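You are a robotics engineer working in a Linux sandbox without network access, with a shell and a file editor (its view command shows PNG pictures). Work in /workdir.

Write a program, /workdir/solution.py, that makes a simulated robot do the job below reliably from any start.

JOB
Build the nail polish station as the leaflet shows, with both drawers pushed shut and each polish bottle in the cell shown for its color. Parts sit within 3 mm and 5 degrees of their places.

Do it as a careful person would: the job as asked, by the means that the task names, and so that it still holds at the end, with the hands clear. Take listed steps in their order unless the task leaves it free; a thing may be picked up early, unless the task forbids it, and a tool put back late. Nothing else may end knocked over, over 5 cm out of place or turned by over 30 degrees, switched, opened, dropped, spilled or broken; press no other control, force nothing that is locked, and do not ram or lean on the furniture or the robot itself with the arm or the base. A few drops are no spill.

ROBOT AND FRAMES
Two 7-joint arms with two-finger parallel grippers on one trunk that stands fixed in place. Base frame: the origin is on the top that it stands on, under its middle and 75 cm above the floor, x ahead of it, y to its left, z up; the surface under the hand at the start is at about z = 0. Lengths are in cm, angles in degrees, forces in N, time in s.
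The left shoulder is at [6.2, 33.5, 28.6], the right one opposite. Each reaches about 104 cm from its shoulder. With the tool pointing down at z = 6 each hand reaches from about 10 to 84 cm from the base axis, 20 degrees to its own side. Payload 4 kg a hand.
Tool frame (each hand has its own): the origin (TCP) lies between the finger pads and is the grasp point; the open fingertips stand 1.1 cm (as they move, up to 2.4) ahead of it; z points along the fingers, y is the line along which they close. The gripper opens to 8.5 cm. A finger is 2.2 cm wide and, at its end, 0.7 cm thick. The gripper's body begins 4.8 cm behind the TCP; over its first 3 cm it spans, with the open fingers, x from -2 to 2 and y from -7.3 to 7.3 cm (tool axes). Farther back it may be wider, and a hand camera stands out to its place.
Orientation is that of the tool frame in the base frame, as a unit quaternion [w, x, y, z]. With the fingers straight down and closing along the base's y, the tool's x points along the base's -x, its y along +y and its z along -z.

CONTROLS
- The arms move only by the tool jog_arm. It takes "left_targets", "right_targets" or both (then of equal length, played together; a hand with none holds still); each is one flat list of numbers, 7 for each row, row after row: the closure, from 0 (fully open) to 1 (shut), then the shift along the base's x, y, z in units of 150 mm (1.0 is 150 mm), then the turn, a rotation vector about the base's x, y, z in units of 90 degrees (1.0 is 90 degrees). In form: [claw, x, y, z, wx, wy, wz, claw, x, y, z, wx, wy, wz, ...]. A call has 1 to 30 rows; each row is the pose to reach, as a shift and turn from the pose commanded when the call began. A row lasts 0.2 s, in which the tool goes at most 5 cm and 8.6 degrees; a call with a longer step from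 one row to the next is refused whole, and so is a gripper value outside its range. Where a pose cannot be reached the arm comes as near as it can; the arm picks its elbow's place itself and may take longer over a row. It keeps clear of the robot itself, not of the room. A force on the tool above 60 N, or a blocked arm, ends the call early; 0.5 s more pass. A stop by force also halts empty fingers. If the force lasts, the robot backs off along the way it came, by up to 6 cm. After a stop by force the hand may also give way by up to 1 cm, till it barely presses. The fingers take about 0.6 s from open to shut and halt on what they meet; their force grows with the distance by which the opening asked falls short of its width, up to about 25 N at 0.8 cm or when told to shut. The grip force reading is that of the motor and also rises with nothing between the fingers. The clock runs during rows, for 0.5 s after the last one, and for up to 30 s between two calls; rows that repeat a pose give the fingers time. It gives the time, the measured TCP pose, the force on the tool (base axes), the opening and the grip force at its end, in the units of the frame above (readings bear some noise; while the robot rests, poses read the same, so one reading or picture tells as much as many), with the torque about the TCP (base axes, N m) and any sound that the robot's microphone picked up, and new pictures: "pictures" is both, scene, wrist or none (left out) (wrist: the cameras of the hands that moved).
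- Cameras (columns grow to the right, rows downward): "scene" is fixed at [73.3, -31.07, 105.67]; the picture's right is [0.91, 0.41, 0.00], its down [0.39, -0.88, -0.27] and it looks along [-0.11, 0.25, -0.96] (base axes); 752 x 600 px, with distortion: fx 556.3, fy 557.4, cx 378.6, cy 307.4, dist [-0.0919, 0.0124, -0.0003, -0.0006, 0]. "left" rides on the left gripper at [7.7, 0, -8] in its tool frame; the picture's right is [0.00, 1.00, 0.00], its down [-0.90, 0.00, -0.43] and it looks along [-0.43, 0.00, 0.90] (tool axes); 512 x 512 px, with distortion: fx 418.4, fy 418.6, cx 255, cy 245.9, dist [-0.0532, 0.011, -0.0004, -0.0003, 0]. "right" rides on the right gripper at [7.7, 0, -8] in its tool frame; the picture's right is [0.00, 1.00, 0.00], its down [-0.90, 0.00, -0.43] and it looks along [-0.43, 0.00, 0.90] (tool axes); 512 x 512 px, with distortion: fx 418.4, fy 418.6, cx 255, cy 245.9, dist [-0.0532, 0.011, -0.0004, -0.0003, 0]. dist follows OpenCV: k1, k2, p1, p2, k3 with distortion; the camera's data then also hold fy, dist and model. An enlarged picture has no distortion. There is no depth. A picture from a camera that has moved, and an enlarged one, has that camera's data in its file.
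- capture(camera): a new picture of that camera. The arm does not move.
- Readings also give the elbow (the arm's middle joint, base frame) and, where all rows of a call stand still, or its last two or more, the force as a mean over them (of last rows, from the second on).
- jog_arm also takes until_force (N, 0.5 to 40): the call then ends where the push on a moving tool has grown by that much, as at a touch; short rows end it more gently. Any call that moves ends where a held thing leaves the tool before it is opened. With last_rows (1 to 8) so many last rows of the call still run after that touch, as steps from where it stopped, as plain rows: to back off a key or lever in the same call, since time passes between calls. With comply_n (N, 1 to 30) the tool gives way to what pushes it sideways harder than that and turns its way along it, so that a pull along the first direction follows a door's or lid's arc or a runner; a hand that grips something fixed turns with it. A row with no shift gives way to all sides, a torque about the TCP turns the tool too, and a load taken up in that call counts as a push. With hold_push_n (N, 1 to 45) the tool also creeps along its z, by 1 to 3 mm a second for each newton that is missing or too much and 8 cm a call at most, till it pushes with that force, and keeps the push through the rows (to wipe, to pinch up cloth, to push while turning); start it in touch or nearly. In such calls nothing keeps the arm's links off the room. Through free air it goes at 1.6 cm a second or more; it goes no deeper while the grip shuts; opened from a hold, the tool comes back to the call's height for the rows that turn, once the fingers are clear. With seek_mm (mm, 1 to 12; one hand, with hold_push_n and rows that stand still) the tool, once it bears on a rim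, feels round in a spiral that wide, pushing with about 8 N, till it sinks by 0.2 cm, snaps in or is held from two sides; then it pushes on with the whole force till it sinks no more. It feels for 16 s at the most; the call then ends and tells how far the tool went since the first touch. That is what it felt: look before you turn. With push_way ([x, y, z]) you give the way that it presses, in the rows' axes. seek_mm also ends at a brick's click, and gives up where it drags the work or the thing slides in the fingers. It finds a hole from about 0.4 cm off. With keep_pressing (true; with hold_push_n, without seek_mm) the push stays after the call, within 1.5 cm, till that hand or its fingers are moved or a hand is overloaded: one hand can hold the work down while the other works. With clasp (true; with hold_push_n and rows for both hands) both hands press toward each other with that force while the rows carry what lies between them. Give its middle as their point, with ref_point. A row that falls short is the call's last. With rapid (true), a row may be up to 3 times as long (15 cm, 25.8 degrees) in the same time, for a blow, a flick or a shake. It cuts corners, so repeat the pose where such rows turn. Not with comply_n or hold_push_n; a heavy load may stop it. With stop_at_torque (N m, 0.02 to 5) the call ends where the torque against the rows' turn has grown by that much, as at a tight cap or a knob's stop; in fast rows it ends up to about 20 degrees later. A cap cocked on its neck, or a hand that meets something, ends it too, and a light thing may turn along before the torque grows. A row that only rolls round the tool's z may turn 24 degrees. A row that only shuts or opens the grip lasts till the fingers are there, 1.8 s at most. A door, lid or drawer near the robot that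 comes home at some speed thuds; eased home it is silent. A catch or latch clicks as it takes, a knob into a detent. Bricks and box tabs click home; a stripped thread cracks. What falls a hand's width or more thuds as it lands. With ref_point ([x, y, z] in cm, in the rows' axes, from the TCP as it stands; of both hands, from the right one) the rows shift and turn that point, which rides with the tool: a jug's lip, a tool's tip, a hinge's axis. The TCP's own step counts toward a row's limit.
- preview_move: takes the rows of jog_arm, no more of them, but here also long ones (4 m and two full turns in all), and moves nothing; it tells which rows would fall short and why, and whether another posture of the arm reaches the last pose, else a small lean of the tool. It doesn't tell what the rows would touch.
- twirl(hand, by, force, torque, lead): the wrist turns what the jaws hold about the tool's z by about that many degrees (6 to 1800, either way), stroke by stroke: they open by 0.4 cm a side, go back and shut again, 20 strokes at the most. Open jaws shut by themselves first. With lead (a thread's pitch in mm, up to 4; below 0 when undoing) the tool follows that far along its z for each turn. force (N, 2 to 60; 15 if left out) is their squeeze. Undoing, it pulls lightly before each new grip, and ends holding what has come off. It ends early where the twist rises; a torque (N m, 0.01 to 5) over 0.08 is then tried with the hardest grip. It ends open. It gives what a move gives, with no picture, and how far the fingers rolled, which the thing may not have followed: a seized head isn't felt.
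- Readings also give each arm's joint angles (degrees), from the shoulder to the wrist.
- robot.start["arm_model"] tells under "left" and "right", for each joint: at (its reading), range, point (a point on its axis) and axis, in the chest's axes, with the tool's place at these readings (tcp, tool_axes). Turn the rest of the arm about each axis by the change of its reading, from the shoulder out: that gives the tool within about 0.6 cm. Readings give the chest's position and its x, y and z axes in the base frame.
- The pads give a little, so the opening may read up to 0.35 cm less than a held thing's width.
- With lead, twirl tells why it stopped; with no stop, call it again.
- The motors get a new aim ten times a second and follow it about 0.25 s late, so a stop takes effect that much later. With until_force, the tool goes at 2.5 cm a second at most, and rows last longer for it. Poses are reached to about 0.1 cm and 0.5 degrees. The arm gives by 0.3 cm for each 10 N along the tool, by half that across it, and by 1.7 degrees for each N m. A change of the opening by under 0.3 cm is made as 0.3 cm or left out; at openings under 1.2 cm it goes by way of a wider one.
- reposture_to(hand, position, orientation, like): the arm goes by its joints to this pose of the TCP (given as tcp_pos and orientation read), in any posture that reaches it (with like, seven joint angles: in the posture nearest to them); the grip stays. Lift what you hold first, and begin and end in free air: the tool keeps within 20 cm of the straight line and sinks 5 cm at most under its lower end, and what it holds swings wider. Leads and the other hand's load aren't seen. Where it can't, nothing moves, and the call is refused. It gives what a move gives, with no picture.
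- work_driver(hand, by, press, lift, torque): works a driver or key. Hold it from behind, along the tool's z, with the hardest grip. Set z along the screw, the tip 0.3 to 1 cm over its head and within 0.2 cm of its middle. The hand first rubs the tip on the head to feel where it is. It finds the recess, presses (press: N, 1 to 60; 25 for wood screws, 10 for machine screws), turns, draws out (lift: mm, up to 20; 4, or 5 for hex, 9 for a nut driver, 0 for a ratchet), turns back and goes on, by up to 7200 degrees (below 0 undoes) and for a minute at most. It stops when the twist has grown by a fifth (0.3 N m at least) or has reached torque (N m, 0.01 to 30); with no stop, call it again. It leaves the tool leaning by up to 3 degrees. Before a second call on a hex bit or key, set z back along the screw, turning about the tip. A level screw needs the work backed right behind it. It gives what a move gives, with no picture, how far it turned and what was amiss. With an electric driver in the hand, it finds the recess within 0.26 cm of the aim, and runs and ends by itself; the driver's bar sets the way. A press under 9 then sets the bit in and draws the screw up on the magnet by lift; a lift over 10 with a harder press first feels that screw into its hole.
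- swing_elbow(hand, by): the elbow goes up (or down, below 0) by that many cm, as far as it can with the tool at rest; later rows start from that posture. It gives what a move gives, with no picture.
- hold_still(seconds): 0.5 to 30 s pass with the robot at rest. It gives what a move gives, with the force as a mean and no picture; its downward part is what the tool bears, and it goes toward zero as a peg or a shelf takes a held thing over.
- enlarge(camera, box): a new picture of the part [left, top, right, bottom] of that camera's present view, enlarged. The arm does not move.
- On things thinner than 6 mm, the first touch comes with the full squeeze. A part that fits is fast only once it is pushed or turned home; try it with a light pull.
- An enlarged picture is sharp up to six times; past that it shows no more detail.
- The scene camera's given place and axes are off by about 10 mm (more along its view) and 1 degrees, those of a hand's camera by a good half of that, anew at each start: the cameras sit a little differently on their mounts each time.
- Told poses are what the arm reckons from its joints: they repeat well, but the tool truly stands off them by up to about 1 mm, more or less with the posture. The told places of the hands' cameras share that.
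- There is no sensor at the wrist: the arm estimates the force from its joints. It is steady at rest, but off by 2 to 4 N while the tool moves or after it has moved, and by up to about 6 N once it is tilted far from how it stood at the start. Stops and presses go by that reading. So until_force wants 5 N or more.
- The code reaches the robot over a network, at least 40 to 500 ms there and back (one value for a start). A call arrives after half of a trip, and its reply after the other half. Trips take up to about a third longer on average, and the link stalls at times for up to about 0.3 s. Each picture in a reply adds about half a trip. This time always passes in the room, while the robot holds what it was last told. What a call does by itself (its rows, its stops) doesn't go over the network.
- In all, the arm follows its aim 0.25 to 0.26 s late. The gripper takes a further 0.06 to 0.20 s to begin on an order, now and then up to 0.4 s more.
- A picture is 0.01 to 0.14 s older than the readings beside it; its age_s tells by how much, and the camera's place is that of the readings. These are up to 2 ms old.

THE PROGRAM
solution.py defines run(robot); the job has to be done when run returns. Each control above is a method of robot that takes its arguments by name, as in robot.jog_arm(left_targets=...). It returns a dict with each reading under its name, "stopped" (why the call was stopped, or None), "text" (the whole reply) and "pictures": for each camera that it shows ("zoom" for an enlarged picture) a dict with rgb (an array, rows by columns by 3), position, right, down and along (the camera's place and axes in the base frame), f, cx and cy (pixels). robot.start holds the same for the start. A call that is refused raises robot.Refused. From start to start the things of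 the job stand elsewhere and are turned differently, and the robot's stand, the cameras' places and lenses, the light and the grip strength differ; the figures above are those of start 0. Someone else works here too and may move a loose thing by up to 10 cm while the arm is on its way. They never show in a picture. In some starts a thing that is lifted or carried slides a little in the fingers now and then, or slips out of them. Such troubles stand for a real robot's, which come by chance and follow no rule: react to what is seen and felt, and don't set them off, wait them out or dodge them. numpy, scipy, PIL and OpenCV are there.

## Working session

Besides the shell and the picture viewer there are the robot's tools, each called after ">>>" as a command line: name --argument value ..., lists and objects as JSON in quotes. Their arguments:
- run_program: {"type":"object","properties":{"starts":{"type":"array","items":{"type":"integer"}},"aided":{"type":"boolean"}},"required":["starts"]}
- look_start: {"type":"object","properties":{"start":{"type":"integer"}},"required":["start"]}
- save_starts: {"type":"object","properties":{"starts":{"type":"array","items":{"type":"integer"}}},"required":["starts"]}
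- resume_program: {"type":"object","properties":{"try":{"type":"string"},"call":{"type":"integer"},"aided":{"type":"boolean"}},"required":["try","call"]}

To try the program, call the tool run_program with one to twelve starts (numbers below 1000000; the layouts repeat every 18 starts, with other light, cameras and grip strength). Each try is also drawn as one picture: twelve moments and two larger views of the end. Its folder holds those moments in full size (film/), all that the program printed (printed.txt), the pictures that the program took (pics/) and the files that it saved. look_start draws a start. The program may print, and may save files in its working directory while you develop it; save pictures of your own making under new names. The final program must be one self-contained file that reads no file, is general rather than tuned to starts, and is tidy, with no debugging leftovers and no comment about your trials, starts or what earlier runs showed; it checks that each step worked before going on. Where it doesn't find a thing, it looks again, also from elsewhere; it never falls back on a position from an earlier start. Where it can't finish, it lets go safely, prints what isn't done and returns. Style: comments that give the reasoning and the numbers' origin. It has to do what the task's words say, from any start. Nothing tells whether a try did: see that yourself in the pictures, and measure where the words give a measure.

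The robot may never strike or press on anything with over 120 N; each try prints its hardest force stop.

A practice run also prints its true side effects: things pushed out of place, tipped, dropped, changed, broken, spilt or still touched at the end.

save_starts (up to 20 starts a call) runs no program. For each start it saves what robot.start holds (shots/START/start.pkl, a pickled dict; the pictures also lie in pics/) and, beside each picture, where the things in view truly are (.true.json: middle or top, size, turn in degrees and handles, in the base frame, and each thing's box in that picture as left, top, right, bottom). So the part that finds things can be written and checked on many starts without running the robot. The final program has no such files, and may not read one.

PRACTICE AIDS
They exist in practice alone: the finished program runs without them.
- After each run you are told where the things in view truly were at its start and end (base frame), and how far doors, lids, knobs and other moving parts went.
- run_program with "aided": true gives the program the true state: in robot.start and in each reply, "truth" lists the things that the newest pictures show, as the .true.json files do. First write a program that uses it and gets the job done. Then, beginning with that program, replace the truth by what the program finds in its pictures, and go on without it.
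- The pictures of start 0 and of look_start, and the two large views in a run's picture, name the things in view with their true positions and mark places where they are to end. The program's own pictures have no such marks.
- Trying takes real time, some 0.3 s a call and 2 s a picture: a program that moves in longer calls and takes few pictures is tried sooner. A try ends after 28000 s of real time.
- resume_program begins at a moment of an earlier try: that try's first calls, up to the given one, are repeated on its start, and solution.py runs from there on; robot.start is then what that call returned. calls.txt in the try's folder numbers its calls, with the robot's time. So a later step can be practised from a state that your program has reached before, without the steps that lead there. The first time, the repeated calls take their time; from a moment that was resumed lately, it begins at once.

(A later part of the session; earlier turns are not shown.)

```bash
cd /workdir; wc -l src/*; cat mk.sh; cat exp.py; cat devtail.py
```

```text
  123 src/a_geom.py
  213 src/b_shapes.py
  276 src/c_vision.py
  217 src/d_arm.py
  150 src/e_room.py
   97 src/f_look.py
  122 src/g_find.py
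  222 src/h_survey.py
  138 src/i_plan.py
  218 src/j_handle.py
   17 src/k_build.py
 1793 total
#!/bin/sh
# mk.sh [extra files]: development build
cd /workdir; cat src/[a-z]_*.py devtail.py "$@" > solution.py
def run(robot):
    t0=time.time(); job=Builder(robot); JOB.append(job)
    try:
        job.survey(); print(against_truth(job,robot.start['truth'])); checkpoint(job,'surveyed')
        job.panels(); checkpoint(job,'panels')
        job.insert(job.tray,job.base,TRAY_SEAT,0.5); checkpoint(job,'tray')
    except Trouble as e: print('TROUBLE',e); checkpoint(job,'failed')
    print(round(time.time()-t0),round(time.process_time()))
# ---- development only ----
import pickle, time, os
np.set_printoptions(precision=2,suppress=True,linewidth=250,formatter={'float':lambda x:('%.2f'%x).rstrip('0').rstrip('.')})
CALLS=[0]; LOG=[]
_call=Link.call
def _counted(self,name,**k):
    r=_call(self,name,**k); CALLS[0]+=1; return r
Link.call=_counted
def _ls(self): return {k:(v if k!='readings' else {a:b for a,b in v.items() if a!='pictures'}) for k,v in self.__dict__.items() if k!='robot'}
Link.__getstate__=_ls
import io
class _P(pickle.Pickler):
    def reducer_override(self,o):
        if type(o).__name__ in globals() and globals()[type(o).__name__] is type(o) and type(o).__module__==Shape.__module__ and not isinstance(o,BaseException):
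            st=o.__getstate__() if type(o) is Link else dict(o.__dict__)
            if type(o) is View: st.pop('smooth',None)
            if isinstance(o,Shape):
                for n,v in globals().items():
                    if v is o: return (eval,(n,))
            return (eval,('object.__new__(%s)'%type(o).__name__,),st)
        return NotImplemented
def dump(o,name):
    with open(name,'wb') as f: _P(f).dump(o)
class _U(pickle.Unpickler):
    def find_class(self,m,n):
        if n=='eval': return lambda s: eval(s,globals())
        return super().find_class(m,n)
def undump(name):
    with open(name,'rb') as f: o=_U(f).load()
    if isinstance(o,tuple) and hasattr(o[0],'things'):
        if hasattr(o[0],'full_rack'):
            for t in o[0].things: t.seat=t.__dict__.pop('pose'); t.holder=None; t.riders=[]
            for t in getattr(o[0],'plates',[]): t.sit_in(o[0].rack)
            del o[0].full_rack
        for v in getattr(o[0],'lenses',{}).values(): wake(v)
    return o
def wake(v):
    if not hasattr(v,'smooth'): v.smooth=cv2.GaussianBlur(v.rgb.astype(np.float32),(0,0),0.7)
    return v
def checkpoint(job,label=''):
    dump((job,CALLS[0]),'ck_%d.pkl'%CALLS[0]); print('ck',CALLS[0],label,'t=%.0f'%job.link.readings['time_s'])
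def resume(robot,path):
    job,CALLS[0]=undump(path); job.link.robot=robot; job.link.readings.update(robot.start); return job
def overlay(view,things,others=(),scale=1):
    wake(view)
    im=cv2.resize(view.rgb,None,fx=scale,fy=scale,interpolation=cv2.INTER_CUBIC) if scale!=1 else view.rgb.copy()
    for t in things:
        own,px,n,pol=seen_edges(view,t,others)
        if len(own)<1: continue
        off,c=find_edges(view,px,n,pol,3)
        for p,o,cc in zip(px,off,c):
            col=(0,255,0) if abs(o)<1.5 and cc>MIN_CONTRAST else (255,0,0)
            cv2.circle(im,tuple(np.round(((p+.5)*scale-.5)*16).astype(int).tolist()),12,col,-1,cv2.LINE_AA,4)
    return im
def strip(ims,name,n=4):
    h=max(i.shape[0] for i in ims); w=max(i.shape[1] for i in ims); n=min(n,len(ims))
    o=np.zeros(((len(ims)+n-1)//n*h,n*w,3),np.uint8)
    for k,i in enumerate(ims): o[k//n*h:k//n*h+i.shape[0],k%n*w:k%n*w+i.shape[1]]=i
    cv2.imwrite(name,o[...,::-1])
def true_pose(t):
    return shift(t['centre'][0],t['centre'][1],t['foot_top_z'][0])@turn('z',t['yaw'])
NT=[0]; QUIET=set()
def TRACE(tag,thing,views,*vals,things=None):
    NT[0]+=1; os.makedirs('tr',exist_ok=True)
    with open('trace.txt','a') as f: print(NT[0],'c%d'%CALLS[0],'t%d'%(JOB[0].link.readings['time_s'] if JOB else 0),tag,thing.name if thing else '',*[np.round(v,2) if not isinstance(v,(str,type(None))) else v for v in vals],file=f)
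    if views and JOB: strip([overlay(v,things or [thing],JOB[0].things) for v in views],'tr/%03d_%s.jpg'%(NT[0],tag),3)
JOB=[]
FULL_RACK=None
def against_truth(job,tr):
    names={'station base':[job.base],'bamboo tray':[job.tray],'small drawer':job.drawers,'polish bottle':list(job.bottles.values()),'long panel':job.plates[3:4]}
    out=[]
    for t in tr:
        if t['name'] in names:
            m=min(names[t['name']],key=lambda x:np.linalg.norm(x.middle-t['centre']))
            d=m.middle-t['centre']; e='%s %.1f'%(m.name[:3],np.linalg.norm(d))
            if t['name']!='polish bottle': e+='/%.0f'%((yaw_of(m.pose)-t['yaw']+180)%360-180)
            if abs(lean_of(m.pose)-t['tilt'])>2.5: e+=' tilt %.0f/%.0f'%(lean_of(m.pose),t['tilt'])
            out.append(e)
    return ', '.join(out)
```

```bash
cd /workdir; cat src/a_geom.py src/b_shapes.py
```

```text
import functools
import itertools

import cv2
import numpy as np
from scipy.spatial.distance import cdist
from scipy.spatial.transform import Rotation

# --------------------------------------------------------------------------
# Poses. All are 4 x 4 matrices; lengths are in cm and angles in degrees.
# --------------------------------------------------------------------------

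UP = np.array([0.0, 0.0, 1.0])


def shift(x=0.0, y=0.0, z=0.0):
    pose = np.eye(4)
    pose[:3, 3] = x, y, z
    return pose


def turn(axis, degrees):
    """A turn about the axis 'x', 'y' or 'z'."""
    i = 'xyz'.index(axis)
    j, k = (i + 1) % 3, (i + 2) % 3
    pose = np.eye(4)
    pose[j, j] = pose[k, k] = np.cos(np.radians(degrees))
    pose[k, j] = np.sin(np.radians(degrees))
    pose[j, k] = -pose[k, j]
    return pose


def make_pose(position, axes):
    pose = shift(*position)
    pose[:3, :3] = Rotation.from_matrix(axes).as_matrix()   # squares up rounded axes
    return pose


def inverse(pose):
    back = np.eye(4)
    back[:3, :3] = pose[:3, :3].T
    back[:3, 3] = -pose[:3, :3].T @ pose[:3, 3]
    return back


def apply(pose, points):
    return np.asarray(points, float) @ pose[:3, :3].T + pose[:3, 3]


def from_vector(six):
    """The pose for a shift and a rotation vector in degrees."""
    pose = shift(*six[:3])
    pose[:3, :3] = Rotation.from_rotvec(six[3:], degrees=True).as_matrix()
    return pose


def to_vector(pose):
    return np.r_[pose[:3, 3], Rotation.from_matrix(pose[:3, :3]).as_rotvec(degrees=True)]


def step_between(start, end):
    """The shift and the turn from one pose to another, in the base's axes."""
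    spin = Rotation.from_matrix(end[:3, :3] @ start[:3, :3].T).as_rotvec(degrees=True)
    return np.r_[end[:3, 3] - start[:3, 3], spin]


def stepped(pose, six):
    """The pose after a shift and a turn about its own origin, in the base's axes."""
    moved = from_vector(six)
    moved[:3, :3] = moved[:3, :3] @ pose[:3, :3]
    moved[:3, 3] += pose[:3, 3]
    return moved


def raised(pose, by):
    return shift(0, 0, by) @ pose


def backed(tool, by):
    """The tool's pose drawn back along its fingers."""
    return tool @ shift(0, 0, -by)


def levelled(pose, height):
    return shift(*pose[:2, 3], height) @ turn('z', yaw_of(pose))


def between(start, end, spacing):
    """Poses along the straight way from one pose to another, both included."""
    six = step_between(start, end)
    count = int(max(np.linalg.norm(six[:3]), np.linalg.norm(six[3:]) / 4) / spacing) + 2
    return np.array([stepped(start, share * six) for share in np.linspace(0, 1, count)])


def apart(a, b):
    """Distance and angle between two poses."""
    six = step_between(a, b)
    return np.linalg.norm(six[:3]), np.linalg.norm(six[3:])


def yaw_of(pose):
    return np.degrees(np.arctan2(pose[1, 0], pose[0, 0]))


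def lean_of(pose):
    """How far the pose's z axis is from upright."""
    return np.degrees(np.arccos(np.clip(pose[2, 2], -1.0, 1.0)))


def box_about(middle, half, count=2):
    """The corners of a cube, or a finer grid of points in it."""
    return np.add(middle, list(itertools.product(np.linspace(-half, half, count), repeat=3)))


NOWHERE = shift(0, 0, -1000)    # the pose of a thing that hasn't been found


def TRACE(*a): pass  # DEV
def unit(vectors):
    vectors = np.asarray(vectors, float)
    return vectors / np.maximum(np.linalg.norm(vectors, axis=-1, keepdims=True), 1e-9)


# --------------------------------------------------------------------------
# The kit's shapes, measured in close pictures. A part's x runs along its length,
# y to its back and z up, from the middle of its underside.
# --------------------------------------------------------------------------

class Shape:
    """Solid boxes (to hide things and to keep clear of) and the straight edges that show."""

    def __init__(self, boxes, spacing=0.25):
        self.boxes = np.array(boxes, float).reshape(-1, 3, 2).transpose(0, 2, 1)   # low, high corner
        self.screens = self.boxes
        self.spacing = spacing
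        self.points, self.along, self.outward = (np.zeros((0, 3)) for _ in range(3))
        self.polarity = np.zeros(0)
        self.names = []  # DEV

    @property
    def size(self):
        return np.ptp(self.boxes.reshape(-1, 3), axis=0)

    def edge(self, start, end, outward, polarity=0, trim=0.08):
        """polarity 1: the picture is darker on the edge's outward side; 0: either way."""
        start, end = np.array(start, float), np.array(end, float)
        length = np.linalg.norm(end - start)
        count = max(3, int(length / self.spacing))
        share = np.linspace(trim, length - trim, count)[:, None] / length
        self.points = np.r_[self.points, start + share * (end - start)]
        self.along = np.r_[self.along, np.tile(unit(end - start), (count, 1))]
        self.outward = np.r_[self.outward, np.tile(outward, (count, 1))]
        self.polarity = np.r_[self.polarity, np.full(count, polarity)]
        self.names += [(tuple(start.round(3).tolist()), tuple(end.round(3).tolist()))] * count  # DEV

    def rim(self, xs, ys, z, hole=False, polarity=0, trim=0.1):
        """A level rectangle: the outline of a face, or of a hole in one."""
        for side in (0, 1):
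            sign = (2 * side - 1) * (-1 if hole else 1)
            self.edge((xs[0], ys[side], z), (xs[1], ys[side], z), (0, sign, 0), polarity, trim)
            self.edge((xs[side], ys[0], z), (xs[side], ys[1], z), (sign, 0, 0), polarity, trim)

    def uprights(self, xs, ys, zs):
        for (i, x), (j, y) in itertools.product(enumerate(xs), enumerate(ys)):
            self.edge((x, y, zs[0]), (x, y, zs[1]), (2 * i - 1, 2 * j - 1, 0))

    def groove(self, mouth, inward):
        """The outline of a divider's groove, 0.5 wide and 0.3 deep, in the top of a wall."""
        mouth, inward = np.array(mouth), np.array(inward)
        across = 0.25 * np.cross(UP, inward)
        self.edge(mouth + 0.3 * inward - across, mouth + 0.3 * inward + across, -inward, 1)
        for side in (-across, across):
            self.edge(mouth + side, mouth + side + 0.3 * inward, -unit(side), 1)

    def outline(self, view, to_camera):
        """The points that the shape itself doesn't hide, their normals in the picture, polarity."""
        eye = inverse(to_camera)[:3, 3]
        keep = ~hidden(self.points, eye, np.eye(4), self.screens, -0.01)
        points = self.points[keep]

        def image_of(vectors):
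            return (view.pixels(apply(to_camera, points + 0.01 * vectors[keep]))
                    - view.pixels(apply(to_camera, points)))

        tangent = unit(image_of(self.along))
        normals = np.stack([-tangent[:, 1], tangent[:, 0]], axis=1)
        normals *= np.where(np.sum(normals * image_of(self.outward), axis=1) < 0, -1, 1)[:, None]
        return points, normals, self.polarity[keep]


def around(middle, width):
    return middle - width / 2, middle + width / 2


BASE_TOP = 1.8
SHORT_SLOTS = [(x, 0.15) for x in (-8.8, 0.0, 8.8)]
LONG_SLOT_Y = 5.56


def base_shape():
    shape = Shape([[around(0, 20), around(0, 13.7), (0, BASE_TOP)]])
    shape.rim(around(0, 20), around(0, 13.7), BASE_TOP, polarity=1, trim=0.8)     # round corners
    for x, y in SHORT_SLOTS:
        shape.rim(around(x, 0.7), around(y, 9.0), BASE_TOP, hole=True, polarity=1)
    shape.rim(around(0, 17.1), around(LONG_SLOT_Y, 0.7), BASE_TOP, hole=True, polarity=1)
    return shape


TRAY_TOP = 4.0
WELL_FLOOR = 1.0
WELL_X, WELL_Y = (-8.3, 8.3), (-5.0, 3.0)
GROOVES_X = (-4.25, 0.0, 4.25)
GROOVE_Y = -1.0
MIRROR_SLOT_Y = 4.6


def tray_shape():
    xs, ys, zs = around(0, 19.4), around(0, 11.7), (0, TRAY_TOP)
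    shape = Shape([[xs, ys, (0, WELL_FLOOR)], [xs, (ys[0], WELL_Y[0]), zs], [xs, (WELL_Y[1], ys[1]), zs],
                   [(xs[0], WELL_X[0]), ys, zs], [(WELL_X[1], xs[1]), ys, zs]])
    shape.rim(xs, ys, TRAY_TOP, trim=0.5)
    shape.rim(xs, ys, 0.0, trim=0.5)
    shape.rim(WELL_X, WELL_Y, TRAY_TOP, hole=True, polarity=1)
    shape.rim(around(0, 12.1), around(MIRROR_SLOT_Y, 0.55), TRAY_TOP, hole=True, polarity=1)
    for side in (0, 1):
        shape.groove((WELL_X[side], GROOVE_Y, TRAY_TOP), (2 * side - 1, 0, 0))
        for x in GROOVES_X:
            shape.groove((x, WELL_Y[side], TRAY_TOP), (0, 2 * side - 1, 0))
    return shape


def drawer_shape():
    xs, ys, zs, wall = around(0, 8.0), around(0, 10.0), (0, 3.8), 0.4
    inner_x, inner_y = around(0, 8.0 - 2 * wall), around(0, 10.0 - 2 * wall)
    shape = Shape([[xs, ys, (0, wall)], [xs, (ys[0], inner_y[0]), zs], [xs, (inner_y[1], ys[1]), zs],
                   [(xs[0], inner_x[0]), ys, zs], [(inner_x[1], xs[1]), ys, zs],
                   [around(0, 1.4), (-6.4, -5.0), around(1.9, 1.4)]])
    shape.rim(xs, ys, zs[1], polarity=1, trim=0.2)
    shape.rim(inner_x, inner_y, zs[1], hole=True, polarity=1)
    return shape


def plate_shape(length, thickness, height, notches=(), notched_top=True):
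    """A flat part on edge. Notches are 0.45 wide and go half way through its height."""
    xs, ys = around(0, length), around(0, thickness)
    shape = Shape([[xs, ys, (0, height)]])
    notched, whole = (height, 0.0) if notched_top else (0.0, height)
    shape.rim(xs, ys, whole)
    shape.uprights(xs, ys, (0, height))
    ends = [xs[0], *itertools.chain(*(around(x, 0.45) for x in notches)), xs[1]]
    for piece in zip(ends[::2], ends[1::2]):
        shape.rim(piece, ys, notched)
    for x in notches:
        shape.uprights(around(x, 0.45), ys, sorted((height / 2, notched)))
    return shape


SHORT_PANEL = plate_shape(8.9, 0.6, 5.4)
LONG_PANEL = plate_shape(17.0, 0.6, 5.4)
LONG_DIVIDER = plate_shape(17.1, 0.4, 3.0, GROOVES_X)
SHORT_DIVIDER = plate_shape(8.5, 0.4, 3.0, (0.0,), notched_top=False)
MIRROR = plate_shape(12.0, 0.5, 11.0)


def slab_shape(length, width, height):
    shape = Shape([[around(0, length), around(0, width), (0, height)]], spacing=0.5)
    shape.rim(around(0, length), around(0, width), height, polarity=-1, trim=0.8)
    return shape


RACK = slab_shape(25.0, 31.0, 1.2)
MAT = slab_shape(25.0, 33.0, 0.8)

# The rack holds each flat part in a slot of its own: name, shape, pose in the rack.
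RACKED = ([('short panel', SHORT_PANEL, shift(x, -2.8, 0.4) @ turn('z', 90)) for x in (6, -2, -10)]
          + [('long panel', LONG_PANEL, shift(0, 5.5, 0.4)), ('long divider', LONG_DIVIDER, shift(0, 9.5, 0.4))]
          + [('short divider', SHORT_DIVIDER, shift(x, -2.8, 0.4) @ turn('z', 90)) for x in (10, 2, -6)]
          + [('mirror', MIRROR, shift(0, 13.5, 0.4))])


def leaflet_shape():
    """A sheet of 42.3 x 29 that leans back at 56 degrees, with the room behind it for its stand."""
    foot, head = np.array([0, 0, 1.0]), np.array([0, 16.2, 25.0])
    shape = Shape([[around(0, 42.3), (head[1] * k / 12, 18), (0, 3 + 2 * k)] for k in range(12)], spacing=0.7)
    half = np.array([21.15, 0, 0])
    shape.edge(foot - half, foot + half, (0, -1, 0), 1)
    shape.edge(head - half, head + half, (0, 1, 0), 1)
    for side in (-half, half):
        shape.edge(foot + side, head + side, unit(side), 1)
    shape.screens = shape.boxes[:0]     # the boxes enclose the sheet, yet don't hide it
    return shape


LEAFLET = leaflet_shape()
BASKET = Shape([[around(0, 28), around(0, 35), (0, 12)]])     # with 3 cm to spare all round


class BottleShape(Shape):
    """A body of revolution. Its outline is that of two convex pieces: the flask and the cap."""

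    PROFILES = ([(1.55, 0.0), (1.7, 0.2), (1.7, 3.2), (0.8, 4.05)], [(0.78, 4.05), (0.65, 7.2)])

    def __init__(self):
        super().__init__([[around(0, 3.4), around(0, 2.0), (0, 3.5)], [around(0, 2.0), around(0, 3.4), (0, 3.5)],
                          [around(0, 2.8), around(0, 2.8), (0, 3.5)], [around(0, 1.5), around(0, 1.5), (0, 7.2)]])
        angles = np.radians(np.arange(0, 360, 10))
        self.pieces = [np.array([(r * np.cos(a), r * np.sin(a), z) for r, z in profile for a in angles])
                       for profile in self.PROFILES]

    def hulls(self, view, to_camera):
        """For each piece, the corners of its outline in the bottle's frame and in the picture."""
        found = []
        for piece in self.pieces:
            pixels = view.pixels(apply(to_camera, piece)).astype(np.float32)
            order = cv2.convexHull(pixels, returnPoints=False).ravel()
            found.append((piece[order], pixels[order]))
        return found

    def outline(self, view, to_camera):
        hulls = self.hulls(view, to_camera)
        points, normals = [], []
        for (corners, pixels), (_, other) in zip(hulls, hulls[::-1]):
            for i in range(len(corners)):
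                count = int(np.linalg.norm(corners[i] - corners[i - 1]) / self.spacing) + 1
                dx, dy = unit(pixels[i] - pixels[i - 1])
                for share in (np.arange(count) + 0.5) / count:
                    pixel = pixels[i - 1] + share * (pixels[i] - pixels[i - 1])
                    if cv2.pointPolygonTest(other, (float(pixel[0]), float(pixel[1])), False) < 0:
                        points.append(corners[i - 1] + share * (corners[i] - corners[i - 1]))
                        normals.append((dy, -dx))
        return np.reshape(points, (-1, 3)), np.reshape(normals, (-1, 2)), np.zeros(len(points))


BASE, TRAY, DRAWER, BOTTLE = base_shape(), tray_shape(), drawer_shape(), BottleShape()
```

```bash
cd /workdir; cat src/c_vision.py src/d_arm.py
```

```text
# --------------------------------------------------------------------------
# Pictures, and fitting the shapes' edges to them.
# --------------------------------------------------------------------------

class Estimate:
    """A pose that a fit may change: its value, and the belief (mean, spread) it starts from."""

    def __init__(self, pose, spread):
        self.believe(pose, spread)

    def believe(self, pose, spread):
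        """spread: standard deviations along and about the pose's own axes."""
        self.pose = pose.copy()
        self.prior = pose.copy()
        self.spread = np.array(spread, float)


class Thing(Estimate):
    """Something on the table. Once it sits in a holder, the two move as one."""

    def __init__(self, name, shape, pose, spread=(1, 1, 0.1, 0.3, 0.3, 3)):
        self.name, self.shape = name, shape
        self.holder, self.riders = None, []
        super().__init__(pose, spread)

    @property
    def pose(self):
        return self.holder.pose @ self.seat if self.holder else self.seat

    @pose.setter
    def pose(self, pose):
        if self.holder:
            self.holder.pose = pose @ inverse(self.seat)
        else:
            self.seat = pose

    def sit_in(self, holder, seat=None):
        """Join a holder, or with None leave it; at the seat given, else without moving."""
        if seat is None:
            seat = inverse(holder.pose) @ self.pose if holder else self.pose
        if self.holder:
            self.holder.riders.remove(self)
        if holder:
            holder.riders.append(self)
        self.holder, self.seat = holder, seat

    @property
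    def middle(self):
        return apply(self.pose, (self.shape.boxes[:, 0].min(axis=0) + self.shape.boxes[:, 1].max(axis=0)) / 2)

    @property
    def radius(self):
        return np.linalg.norm(self.shape.size) / 2

    @property
    def corners(self):
        return apply(self.pose, list(itertools.product(*zip(self.shape.boxes[:, 0].min(axis=0),
                                                            self.shape.boxes[:, 1].max(axis=0)))))


class View:
    """One picture with its camera. The true camera is the told one times its mount error."""

    def __init__(self, picture, mount, cast=1.0):
        self.rgb = picture['rgb']
        self.smooth = cv2.GaussianBlur(self.rgb.astype(np.float32), (0, 0), 0.7)
        axes = np.stack([picture['right'], picture['down'], picture['along']], axis=1)
        self.told = make_pose(picture['position'], axes)
        self.mount, self.cast = mount, cast
        self.focal = np.array([picture['f'], picture.get('fy', picture['f'])])
        self.centre = np.array([picture['cx'], picture['cy']])
        self.dist = picture.get('dist', np.zeros(5))
        self.size = np.array(self.rgb.shape[1::-1])
        self.blockers = []      # (pose, boxes) of what may stand in the way, such as fingers

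    @property
    def pose(self):
        return self.told @ self.mount.pose

    def pixels(self, local):
        """Pixels of points given in the camera's frame (OpenCV's lens model)."""
        flat = local[..., :2] / np.maximum(local[..., 2:], 1e-3)
        flat = np.clip(flat, -1.5, 1.5)     # far outside the picture the model folds back
        x, y = flat[..., 0], flat[..., 1]
        k1, k2, p1, p2, _ = self.dist
        r2 = x * x + y * y
        radial = 1 + k1 * r2 + k2 * r2 * r2
        bent = np.stack([x * radial + 2 * p1 * x * y + p2 * (r2 + 2 * x * x),
                         y * radial + p1 * (r2 + 2 * y * y) + 2 * p2 * x * y], axis=-1)
        return bent * self.focal + self.centre

    def project(self, points):
        return self.pixels(apply(inverse(self.pose), points))

    def on_plane(self, pixel, height):
        """The point at that height which shows at the pixel."""
        ray = np.r_[(pixel - self.centre) / self.focal, 1.0]
        for _ in range(5):      # undoes the lens's distortion
            ray[:2] += (pixel - self.pixels(ray)) / self.focal
        ray = self.pose[:3, :3] @ ray
        return self.pose[:3, 3] + ray * (height - self.pose[2, 3]) / min(ray[2], -0.05)

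    def inside(self, pixels, margin=0.0):
        return np.all((pixels >= margin) & (pixels <= self.size - 1 - margin), axis=-1)

    def colours(self, pixels):
        """The picture's colours at an array of pixels, interpolated."""
        flat = pixels.reshape(-1, 2).astype(np.float32)
        if not len(flat):
            return np.zeros(pixels.shape[:-1] + (3,), np.float32)
        rows = np.resize(flat, (len(flat) // 1024 + 1, 1024, 2))    # remap limits a map's sides
        found = cv2.remap(self.smooth, rows, None, cv2.INTER_LINEAR, borderMode=cv2.BORDER_REPLICATE)
        return found.reshape(-1, 3)[:len(flat)].reshape(pixels.shape[:-1] + (3,))


def hidden(points, eye, pose, boxes, grow=0.0):
    """Which points have one of the boxes, placed by pose, between them and the eye."""
    if not len(boxes) or not len(points):
        return np.zeros(len(points), bool)
    back = inverse(pose)
    start = apply(back, points)[:, None]
    end = apply(back, eye)
    if (np.any(np.maximum(start.max(axis=(0, 1)), end) < boxes[:, 0].min(axis=0) - grow)
            or np.any(np.minimum(start.min(axis=(0, 1)), end) > boxes[:, 1].max(axis=0) + grow)):
        return np.zeros(len(points), bool)      # all lines of sight pass on one side
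    way = end - start
    way[np.abs(way) < 1e-9] = 1e-9
    a, b = (boxes[:, 0] - grow - start) / way, (boxes[:, 1] + grow - start) / way
    enter, leave = np.minimum(a, b).max(axis=2), np.maximum(a, b).min(axis=2)
    return np.any((leave > np.maximum(enter, 0)) & (enter < 1), axis=1)


def seen_edges(view, thing, others):
    """The visible edge points of the thing and its riders: own frame, pixels, normals there, polarity."""
    to_camera = inverse(view.pose) @ thing.pose
    own, normals, polarity = thing.shape.outline(view, to_camera)
    pixels = view.pixels(apply(to_camera, own))
    keep = view.inside(pixels, 4)
    points, eye = apply(thing.pose, own), view.pose[:3, 3]
    screens = [(other.pose, other.shape.boxes) for other in others if other is not thing] + view.blockers
    for pose, boxes in screens:
        # Grown by 1 mm: an edge right beside something else's is easily confused with it.
        keep[keep] = ~hidden(points[keep], eye, pose, boxes, 0.1)
    found = [(own[keep], pixels[keep], normals[keep], polarity[keep])]
    for rider in thing.riders:
        own, *rest = seen_edges(view, rider, others)
        found.append((apply(rider.seat, own), *rest))
    return [np.concatenate(column) for column in zip(*found)]


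def find_edges(view, pixels, normals, polarity, reach):
    """Offset along each normal to the best edge within reach pixels, and that edge's contrast."""
    steps = np.arange(-np.ceil(reach) - 2, np.ceil(reach) + 2.1, 0.5)
    across = np.stack([-normals[:, 1], normals[:, 0]], axis=1)
    line = pixels[:, None] + normals[:, None] * steps[:, None]
    profile = sum(view.colours(line + k * across[:, None]) for k in (-1.5, 0, 1.5)) / 3
    slope = profile[:, 2:] - profile[:, :-2]
    contrast = np.linalg.norm(slope, axis=2) / np.sqrt(3)
    # Where the model knows which side is darker, edges of the other sense are all but ruled out.
    contrast *= np.where(slope.mean(axis=2) * polarity[:, None] > 0, 0.15, 1.0)
    left, mid, right = contrast[:, :-2], contrast[:, 1:-1], contrast[:, 2:]
    steps = steps[2:-2]
    # The root keeps a strong edge farther off from outbidding a clear one nearby.
    merit = np.sqrt(mid) * np.exp(-0.5 * (steps / (0.6 * reach)) ** 2) * ((mid >= left) & (mid > right))
    best = merit.argmax(axis=1)
    rows = np.arange(len(best))
    a, b, c = left[rows, best], mid[rows, best], right[rows, best]
    fine = np.clip(0.5 * (a - c) / np.minimum(a - 2 * b + c, -1e-6), -1, 1)
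    return steps[best] + 0.5 * fine, np.where(merit[rows, best] > 0, b, 0.0)


MIN_CONTRAST = 2.5      # grey levels per pixel; the cameras' grain stays under it once smoothed


def fit(pairs, free, others=(), reaches=(0.4, 0.25, 0.15, 0.08, 0.06)):
    """Move the free estimates (things, mounts) till the edges of the (view, thing) pairs match.

    Each round looks for edges within the next of the reaches (cm at the thing), then solves a
    robust least-squares problem that includes the estimates' priors.
    """
    column = {id(item): 6 * i for i, item in enumerate(free)}
    per_degree = np.r_[np.ones(3), np.full(3, np.pi / 180)]
    for reach in reaches:
        matches = []
        for view, thing in pairs:
            own, pixels, normals, polarity = seen_edges(view, thing, others)
            if len(own) < 3:
                continue
            depth = np.median(apply(inverse(view.pose) @ thing.pose, own)[:, 2])
            span = np.clip(reach * view.focal[0] / depth, 2.0, 40.0)
            offsets, contrast = find_edges(view, pixels, normals, polarity, span)
            trust = np.clip((contrast - MIN_CONTRAST) / (2 * MIN_CONTRAST), 0, 1)
            # Errors along one edge are alike, so points count for less than their number.
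            noise = np.hypot(1.0, 0.04 * view.focal[0] / depth)
            matches.append((view, thing, own, normals, pixels + normals * offsets[:, None],
                            trust / noise ** 2, max(0.3 * span, 0.6)))
        for _ in range(4):
            hessian, gradient = np.zeros((6 * len(free),) * 2), np.zeros(6 * len(free))
            for item in free:
                i = column[id(item)]
                hessian[i:i + 6, i:i + 6] = np.diag(item.spread ** -2)
                gradient[i:i + 6] = to_vector(inverse(item.pose) @ item.prior) / item.spread ** 2
            for view, thing, own, normals, targets, weight, scale in matches:
                to_camera = inverse(view.pose) @ thing.pose
                local = apply(to_camera, own)
                miss = np.sum((targets - view.pixels(local)) * normals, axis=1)
                # How the miss changes as a point moves in the camera's frame.
                pull = normals * view.focal / local[:, 2:]
                pull = np.c_[pull, -np.sum(pull * local[:, :2], axis=1) / local[:, 2]]
                jacobian = np.zeros((len(own), 6 * len(free)))
                if id(thing) in column:
                    turned = pull @ to_camera[:3, :3]
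                    i = column[id(thing)]
                    jacobian[:, i:i + 6] = np.c_[turned, np.cross(own, turned)] * per_degree
                if id(view.mount) in column:
                    i = column[id(view.mount)]
                    jacobian[:, i:i + 6] = -np.c_[pull, np.cross(local, pull)] * per_degree
                weighted = jacobian.T * (weight / (1 + (miss / scale) ** 2) ** 2)
                hessian += weighted @ jacobian
                gradient += weighted @ miss
            change = np.linalg.solve(hessian, gradient)
            for item in free:
                i = column[id(item)]
                item.pose = item.pose @ from_vector(change[i:i + 6])
    covariance = np.linalg.inv(hessian)
    for item in free:
        i = column[id(item)]
        item.doubt = np.sqrt(np.diag(covariance)[i:i + 6])


def moves(**ranges):
    """All combinations of small moves, given as x=(limit, step) and so on; rx, ry, rz are turns."""
    lines = [np.arange(-round(ranges[key][0] / ranges[key][1]), round(ranges[key][0] / ranges[key][1]) + 1)
             * ranges[key][1] if key in ranges else [0.0] for key in ('x', 'y', 'z', 'rx', 'ry', 'rz')]
    grid = np.array(list(itertools.product(*lines)))
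    poses = np.tile(np.eye(4), (len(grid), 1, 1))
    poses[:, :3, 3] = grid[:, :3]
    poses[:, :3, :3] = Rotation.from_rotvec(grid[:, 3:], degrees=True).as_matrix()
    return poses


def search(views, thing, tries, blur, others=()):
    """Put the thing at the best of its pose times each of the tries; blur is their spacing in cm.

    A fit only finds edges near where it starts, and thin parts have a wrong edge close by.
    """
    total = np.zeros(len(tries))
    for view in views:
        own, _, normals, polarity = seen_edges(view, thing, others)
        if len(own) < 3:
            continue
        some = slice(None, None, len(own) // 120 + 1)
        to_camera = inverse(view.pose) @ thing.pose @ tries
        local = own[some] @ to_camera[:, :3, :3].transpose(0, 2, 1) + to_camera[:, None, :3, 3]
        pixels = view.pixels(local)
        span = normals[some] * max(1.0, 0.7 * blur * view.focal[0] / np.median(local[..., 2]))
        step = view.colours(pixels + span) - view.colours(pixels - span)
        contrast = np.linalg.norm(step, axis=2) / np.sqrt(3)
        contrast = contrast / (contrast + 12) * np.where(step.mean(axis=2) * polarity[some] > 0, -0.3, 1)
        total += np.sum(contrast * view.inside(pixels), axis=1)
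    # Of tries that do equally well, the smallest wins.
    size = np.linalg.norm(tries[:, :3, 3], axis=1) + 5 * np.linalg.norm(tries[:, :3, :3] - np.eye(3), axis=(1, 2))
    thing.pose = thing.pose @ tries[np.argmax(total - 0.03 * np.abs(total).max() * size / (size.max() + 1e-9))]


def support(view, thing, others=(), within=0.06):
    """The share of the thing's visible edge points that lie on an edge, and their number."""
    own, pixels, normals, polarity = seen_edges(view, thing, others)
    if len(own) < 3:
        return 0.0, 0
    depth = np.median(apply(inverse(view.pose) @ thing.pose, own)[:, 2])
    span = max(within * view.focal[0] / depth, 1.0)
    offsets, contrast = find_edges(view, pixels, normals, polarity, 2 * span)
    return float(np.mean((np.abs(offsets) < span) & (contrast > MIN_CONTRAST))), len(own)


# --------------------------------------------------------------------------
# The arms: reach, outline and motion.
# --------------------------------------------------------------------------

FULL_GAP = 8.52
DOWN = turn('y', 180)       # fingers straight down, closing along y
CAMERA = shift(7.68, 0, -8.02) @ turn('z', 90) @ turn('x', -25.46)     # in the tool frame


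def fingertip(gap):
    """How far the fingertips stand ahead of the TCP: the fingers swing on an arc."""
    return float(np.interp(gap, (0, 1.7, 4.3, 6.5, FULL_GAP), (2.42, 2.4, 2.2, 1.8, 1.1)))


@functools.lru_cache
def finger_boxes(gap):
    """Pads, fingers and their links as a staircase of boxes, measured in side views."""
    half, tip = gap / 2, fingertip(gap)
    knee, top = half + 3.5, 6.5 + 0.11 * gap
    steps = [(1.1, half, half + 0.65, tip - 3.75, tip), (1.1, half, half + 1.35, tip - 3.9, tip - 0.7),
             (1.5, half, half + 2.4, tip - 4.4, tip - 3.75), (1.6, half, knee, tip - 5.5, tip - 4.3),
             (2.0, half / 2, (2 * knee + top) / 3, tip - 7, tip - 5.5),
             (2.0, 0, (knee + 2 * top) / 3, tip - 8.5, min(tip - 7, -4.8)), (2.0, 0, top, -10, tip - 8.5)]
    return Shape([[(-x, x), sorted((side * y0, side * y1)), (z0, z1)]
                  for x, y0, y1, z0, z1 in steps for side in (-1, 1)]).boxes


# The gripper's body, the box opposite the camera, the camera, and the arm's own camera housing.
HAND_BOXES = Shape([[(-3.8, 3.8), (-4, 4), (-22, -10)], [(-5.8, -3), (-1.8, 1.8), (-12.3, -8.1)],
                    [(3.5, 9.9), (-1.8, 1.8), (-12.5, -8.3)], [(3, 8.2), (-5.2, 5.2), (-18, -13.5)]]).boxes
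LINK_RADIUS = 5.0       # the arm's links are 9.2 cm thick


def box_points(boxes, spacing):
    """Points on the boxes' faces."""
    clouds = []
    for low, high in boxes:
        lines = [np.linspace(a, b, int(np.ceil((b - a) / spacing)) + 1) for a, b in zip(low, high)]
        grid = np.stack(np.meshgrid(*lines), axis=-1).reshape(-1, 3)
        clouds.append(grid[np.any((grid == low) | (grid == high), axis=1)])
    return np.concatenate(clouds)


def box_distance(points, pose, boxes):
    """Distance of each point from the nearest of the boxes; below 0 inside one."""
    local = apply(inverse(pose), points)[..., None, :]
    out = np.maximum(boxes[:, 0] - local, local - boxes[:, 1])
    return (np.linalg.norm(np.maximum(out, 0), axis=-1) + np.minimum(out.max(axis=-1), 0)).min(axis=-1)


class Chain:
    """Forward and inverse kinematics of one arm, for many poses at once."""

    def __init__(self, model, chest):
        self.rest = np.array(model['at'])
        self.limits = np.array(model['range'])
        self.points = apply(chest, model['point'])
        self.axes = np.array(model['axis']) @ chest[:3, :3].T
        self.tool = chest @ make_pose(model['tcp'], np.array(model['tool_axes']).T)
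        self.shoulder = self.points[1]
        self.wrist_back = np.linalg.norm(self.points[5] - self.tool[:3, 3])

    def forward(self, joints):
        """Tool poses, and the joints' places and axes, for rows of joint angles."""
        joints = np.atleast_2d(joints)
        frame = np.tile(np.eye(4), (len(joints), 1, 1))
        points, axes = np.zeros((2, len(joints), 7, 3))
        for i, (point, axis) in enumerate(zip(self.points, self.axes)):
            points[:, i] = frame[:, :3, :3] @ point + frame[:, :3, 3]
            axes[:, i] = frame[:, :3, :3] @ axis
            link = np.tile(np.eye(4), (len(joints), 1, 1))
            link[:, :3, :3] = Rotation.from_rotvec(np.outer(joints[:, i] - self.rest[i], axis),
                                                   degrees=True).as_matrix()
            link[:, :3, 3] = point - link[:, :3, :3] @ point
            frame = frame @ link
        return frame @ self.tool, points, axes

    def solve(self, targets, near=None):
        """Elbow-up joint angles for the tool poses, and the degrees each has to spare (< 0: none)."""
        targets = np.array(targets).reshape(-1, 4, 4)
        if near is None:
            reach = targets[:, :3, 3] - self.wrist_back * targets[:, :3, 2] - self.shoulder
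            joints = np.tile([0.0, 35, 0, 85, 0, 60, 0], (len(targets), 1))
            joints[:, 0] = np.degrees(np.arctan2(reach[:, 1], reach[:, 0])) * self.axes[0, 2]
            tool, _, axes = self.forward(joints)    # roll the last joint as near as it gets
            joints[:, 6] = np.degrees(np.arctan2(
                np.sum(np.cross(tool[:, :3, 1], targets[:, :3, 1]) * axes[:, 6], axis=1),
                np.sum(tool[:, :3, 1] * targets[:, :3, 1], axis=1)))
        else:
            joints = np.array(np.broadcast_to(near, (len(targets), 7)), float)
        lever = 30.0    # cm of shift that count as much as a radian of turn
        for _ in range(24):
            tool, points, axes = self.forward(joints)
            spin = Rotation.from_matrix(targets[:, :3, :3] @ tool[:, :3, :3].transpose(0, 2, 1))
            miss = np.c_[(targets[:, :3, 3] - tool[:, :3, 3]) / lever, spin.as_rotvec()]
            jacobian = np.concatenate([np.cross(axes, tool[:, None, :3, 3] - points) / lever, axes], axis=2)
            solver = jacobian @ np.linalg.inv(jacobian.transpose(0, 2, 1) @ jacobian + 1e-3 * np.eye(6))
            # The spare freedom untwists the upper arm and the forearm, which keeps the elbow up.
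            wish = -np.radians(joints) * [0, 0, 0.3, 0, 0.1, 0, 0]
            left = miss - np.einsum('nji,nj->ni', jacobian, wish)
            change = np.degrees(wish + np.einsum('nji,ni->nj', solver, left))
            joints += change / np.maximum(1, np.abs(change).max(axis=1, keepdims=True) / 25)
        if near is None:
            joints = (joints + 180) % 360 - 180
        spare = np.minimum(joints - self.limits[:, 0], self.limits[:, 1] - joints)
        spare[:, 3] = np.minimum(spare[:, 3], joints[:, 3] - 12)    # a stretched elbow follows badly
        return joints, np.where(np.linalg.norm(miss, axis=1) < 0.01, spare.min(axis=1), -1.0)

    def spheres(self, joints):
        """Centres of spheres along the links, from the foot to the wrist, for rows of joint angles."""
        _, points, _ = self.forward(joints)
        corners = points[:, [0, 1, 3, 5, 6]]
        corners[:, 0, 2] = LINK_RADIUS
        corners[:, 4] = (2 * corners[:, 4] + corners[:, 3]) / 3
        share = np.linspace(0, 1, 7)[1:, None]
        return np.concatenate([corners[:, :1]] + [a[:, None] + share * (b - a)[:, None] for a, b in
                              zip(corners.transpose(1, 0, 2), corners.transpose(1, 0, 2)[1:])], axis=1)


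class Hand:
    """One arm with its gripper and camera."""

    def __init__(self, link, name):
        self.link, self.name = link, name
        start = link.readings
        chest = make_pose(start['chest position'], np.array(start['chest axes']).T)
        self.chain = Chain(start['arm_model'][name], chest)
        self.side = 1 if name == 'left' else -1
        self.mount = Estimate(np.eye(4), (0.6, 0.6, 0.6, 0.6, 0.6, 0.6))
        self.cast = np.ones(3)
        self.closure = 0.0
        self.offset = np.zeros(6)
        self.held = None        # the thing in the fingers
        self.grip = None        # how it was taken
        self.slip = None        # how it has slid between the pads since
        self.in_hand = None     # its pose in the tool frame

    def reading(self, name):
        return np.array(self.link.readings[f'{self.name}_{name}'])

    @property
    def joints(self):
        return self.reading('joint angles')

    @property
    def gap(self):
        return float(self.reading('finger_gap'))

    @property
    def told(self):
        w, x, y, z = self.reading('orientation')
        return make_pose(self.reading('tcp_pos'), Rotation.from_quat([x, y, z, w]).as_matrix())

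    @property
    def tool(self):
        """The tool's pose in the frame that the camera measures things in."""
        return stepped(self.told, self.offset)

    def picture(self, box=None):
        # Each posture bends the arm a little differently, so each picture has its own copy of the mount.
        view = self.link.picture(self.name, Estimate(self.mount.pose, [0.15] * 3 + [0.2] * 3), self.cast, box)
        # The told camera and the told tool disagree by a millimetre or two, slowly varying with
        # the posture. Steering by the camera's account cancels that against what it sees.
        self.offset = step_between(self.told, view.told @ inverse(CAMERA))
        return view

    def rows(self, steps, **options):
        """Play rows of (shift, turn) from the present aim. Returns why it stopped, or None."""
        flat = [float(value) for six in steps for value in (self.closure, *six[:3] / 15, *six[3:] / 90)]
        return self.link.call('jog_arm', **{f'{self.name}_targets': flat}, **options)['stopped']

    def nudge(self, six, pace=3.0, **options):
        """Go straight by a shift and a turn, pace cm (or 2.5 times as many degrees) a row."""
        six = np.r_[six, np.zeros(6 - len(six))]
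        count = int(max(1, np.ceil(np.linalg.norm(six[:3]) / pace),
                        np.ceil(np.linalg.norm(six[3:]) / min(2.5 * pace, 8))))
        for first in range(0, count, 30):
            stopped = self.rows([six * (k + 1) / count for k in range(min(30, count - first))], **options)
            if stopped:
                return stopped
        return None

    def line(self, target, pace=3.0, **options):
        return self.nudge(step_between(self.tool, target), pace, **options)

    def swing(self, target, joints):
        """Go by the joints to a pose, in the posture given."""
        aim = stepped(target, -self.offset)
        x, y, z, w = Rotation.from_matrix(aim[:3, :3]).as_quat()
        return self.link.call('reposture_to', hand=self.name, position=aim[:3, 3].tolist(),
                              orientation=[float(w), float(x), float(y), float(z)],
                              like=[float(angle) for angle in joints])['stopped']

    def set_gap(self, gap):
        self.closure = float(np.clip(1 - gap / FULL_GAP, 0, 1))
        self.rows([np.zeros(6)] * 2)


class Link:
    """The robot's calls, with the newest of all readings."""

    def __init__(self, robot):
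        self.robot = robot
        self.readings = dict(robot.start)

    def call(self, name, **arguments):
        reply = getattr(self.robot, name)(**arguments)
        self.readings.update(reply)
        return reply

    def picture(self, camera, mount, cast, box=None):
        if box is None:
            return View(self.call('capture', camera=camera)['pictures'][camera], mount, cast)
        reply = self.call('enlarge', camera=camera, box=[int(round(value)) for value in box])
        return View(reply['pictures']['zoom'], mount, cast)
```

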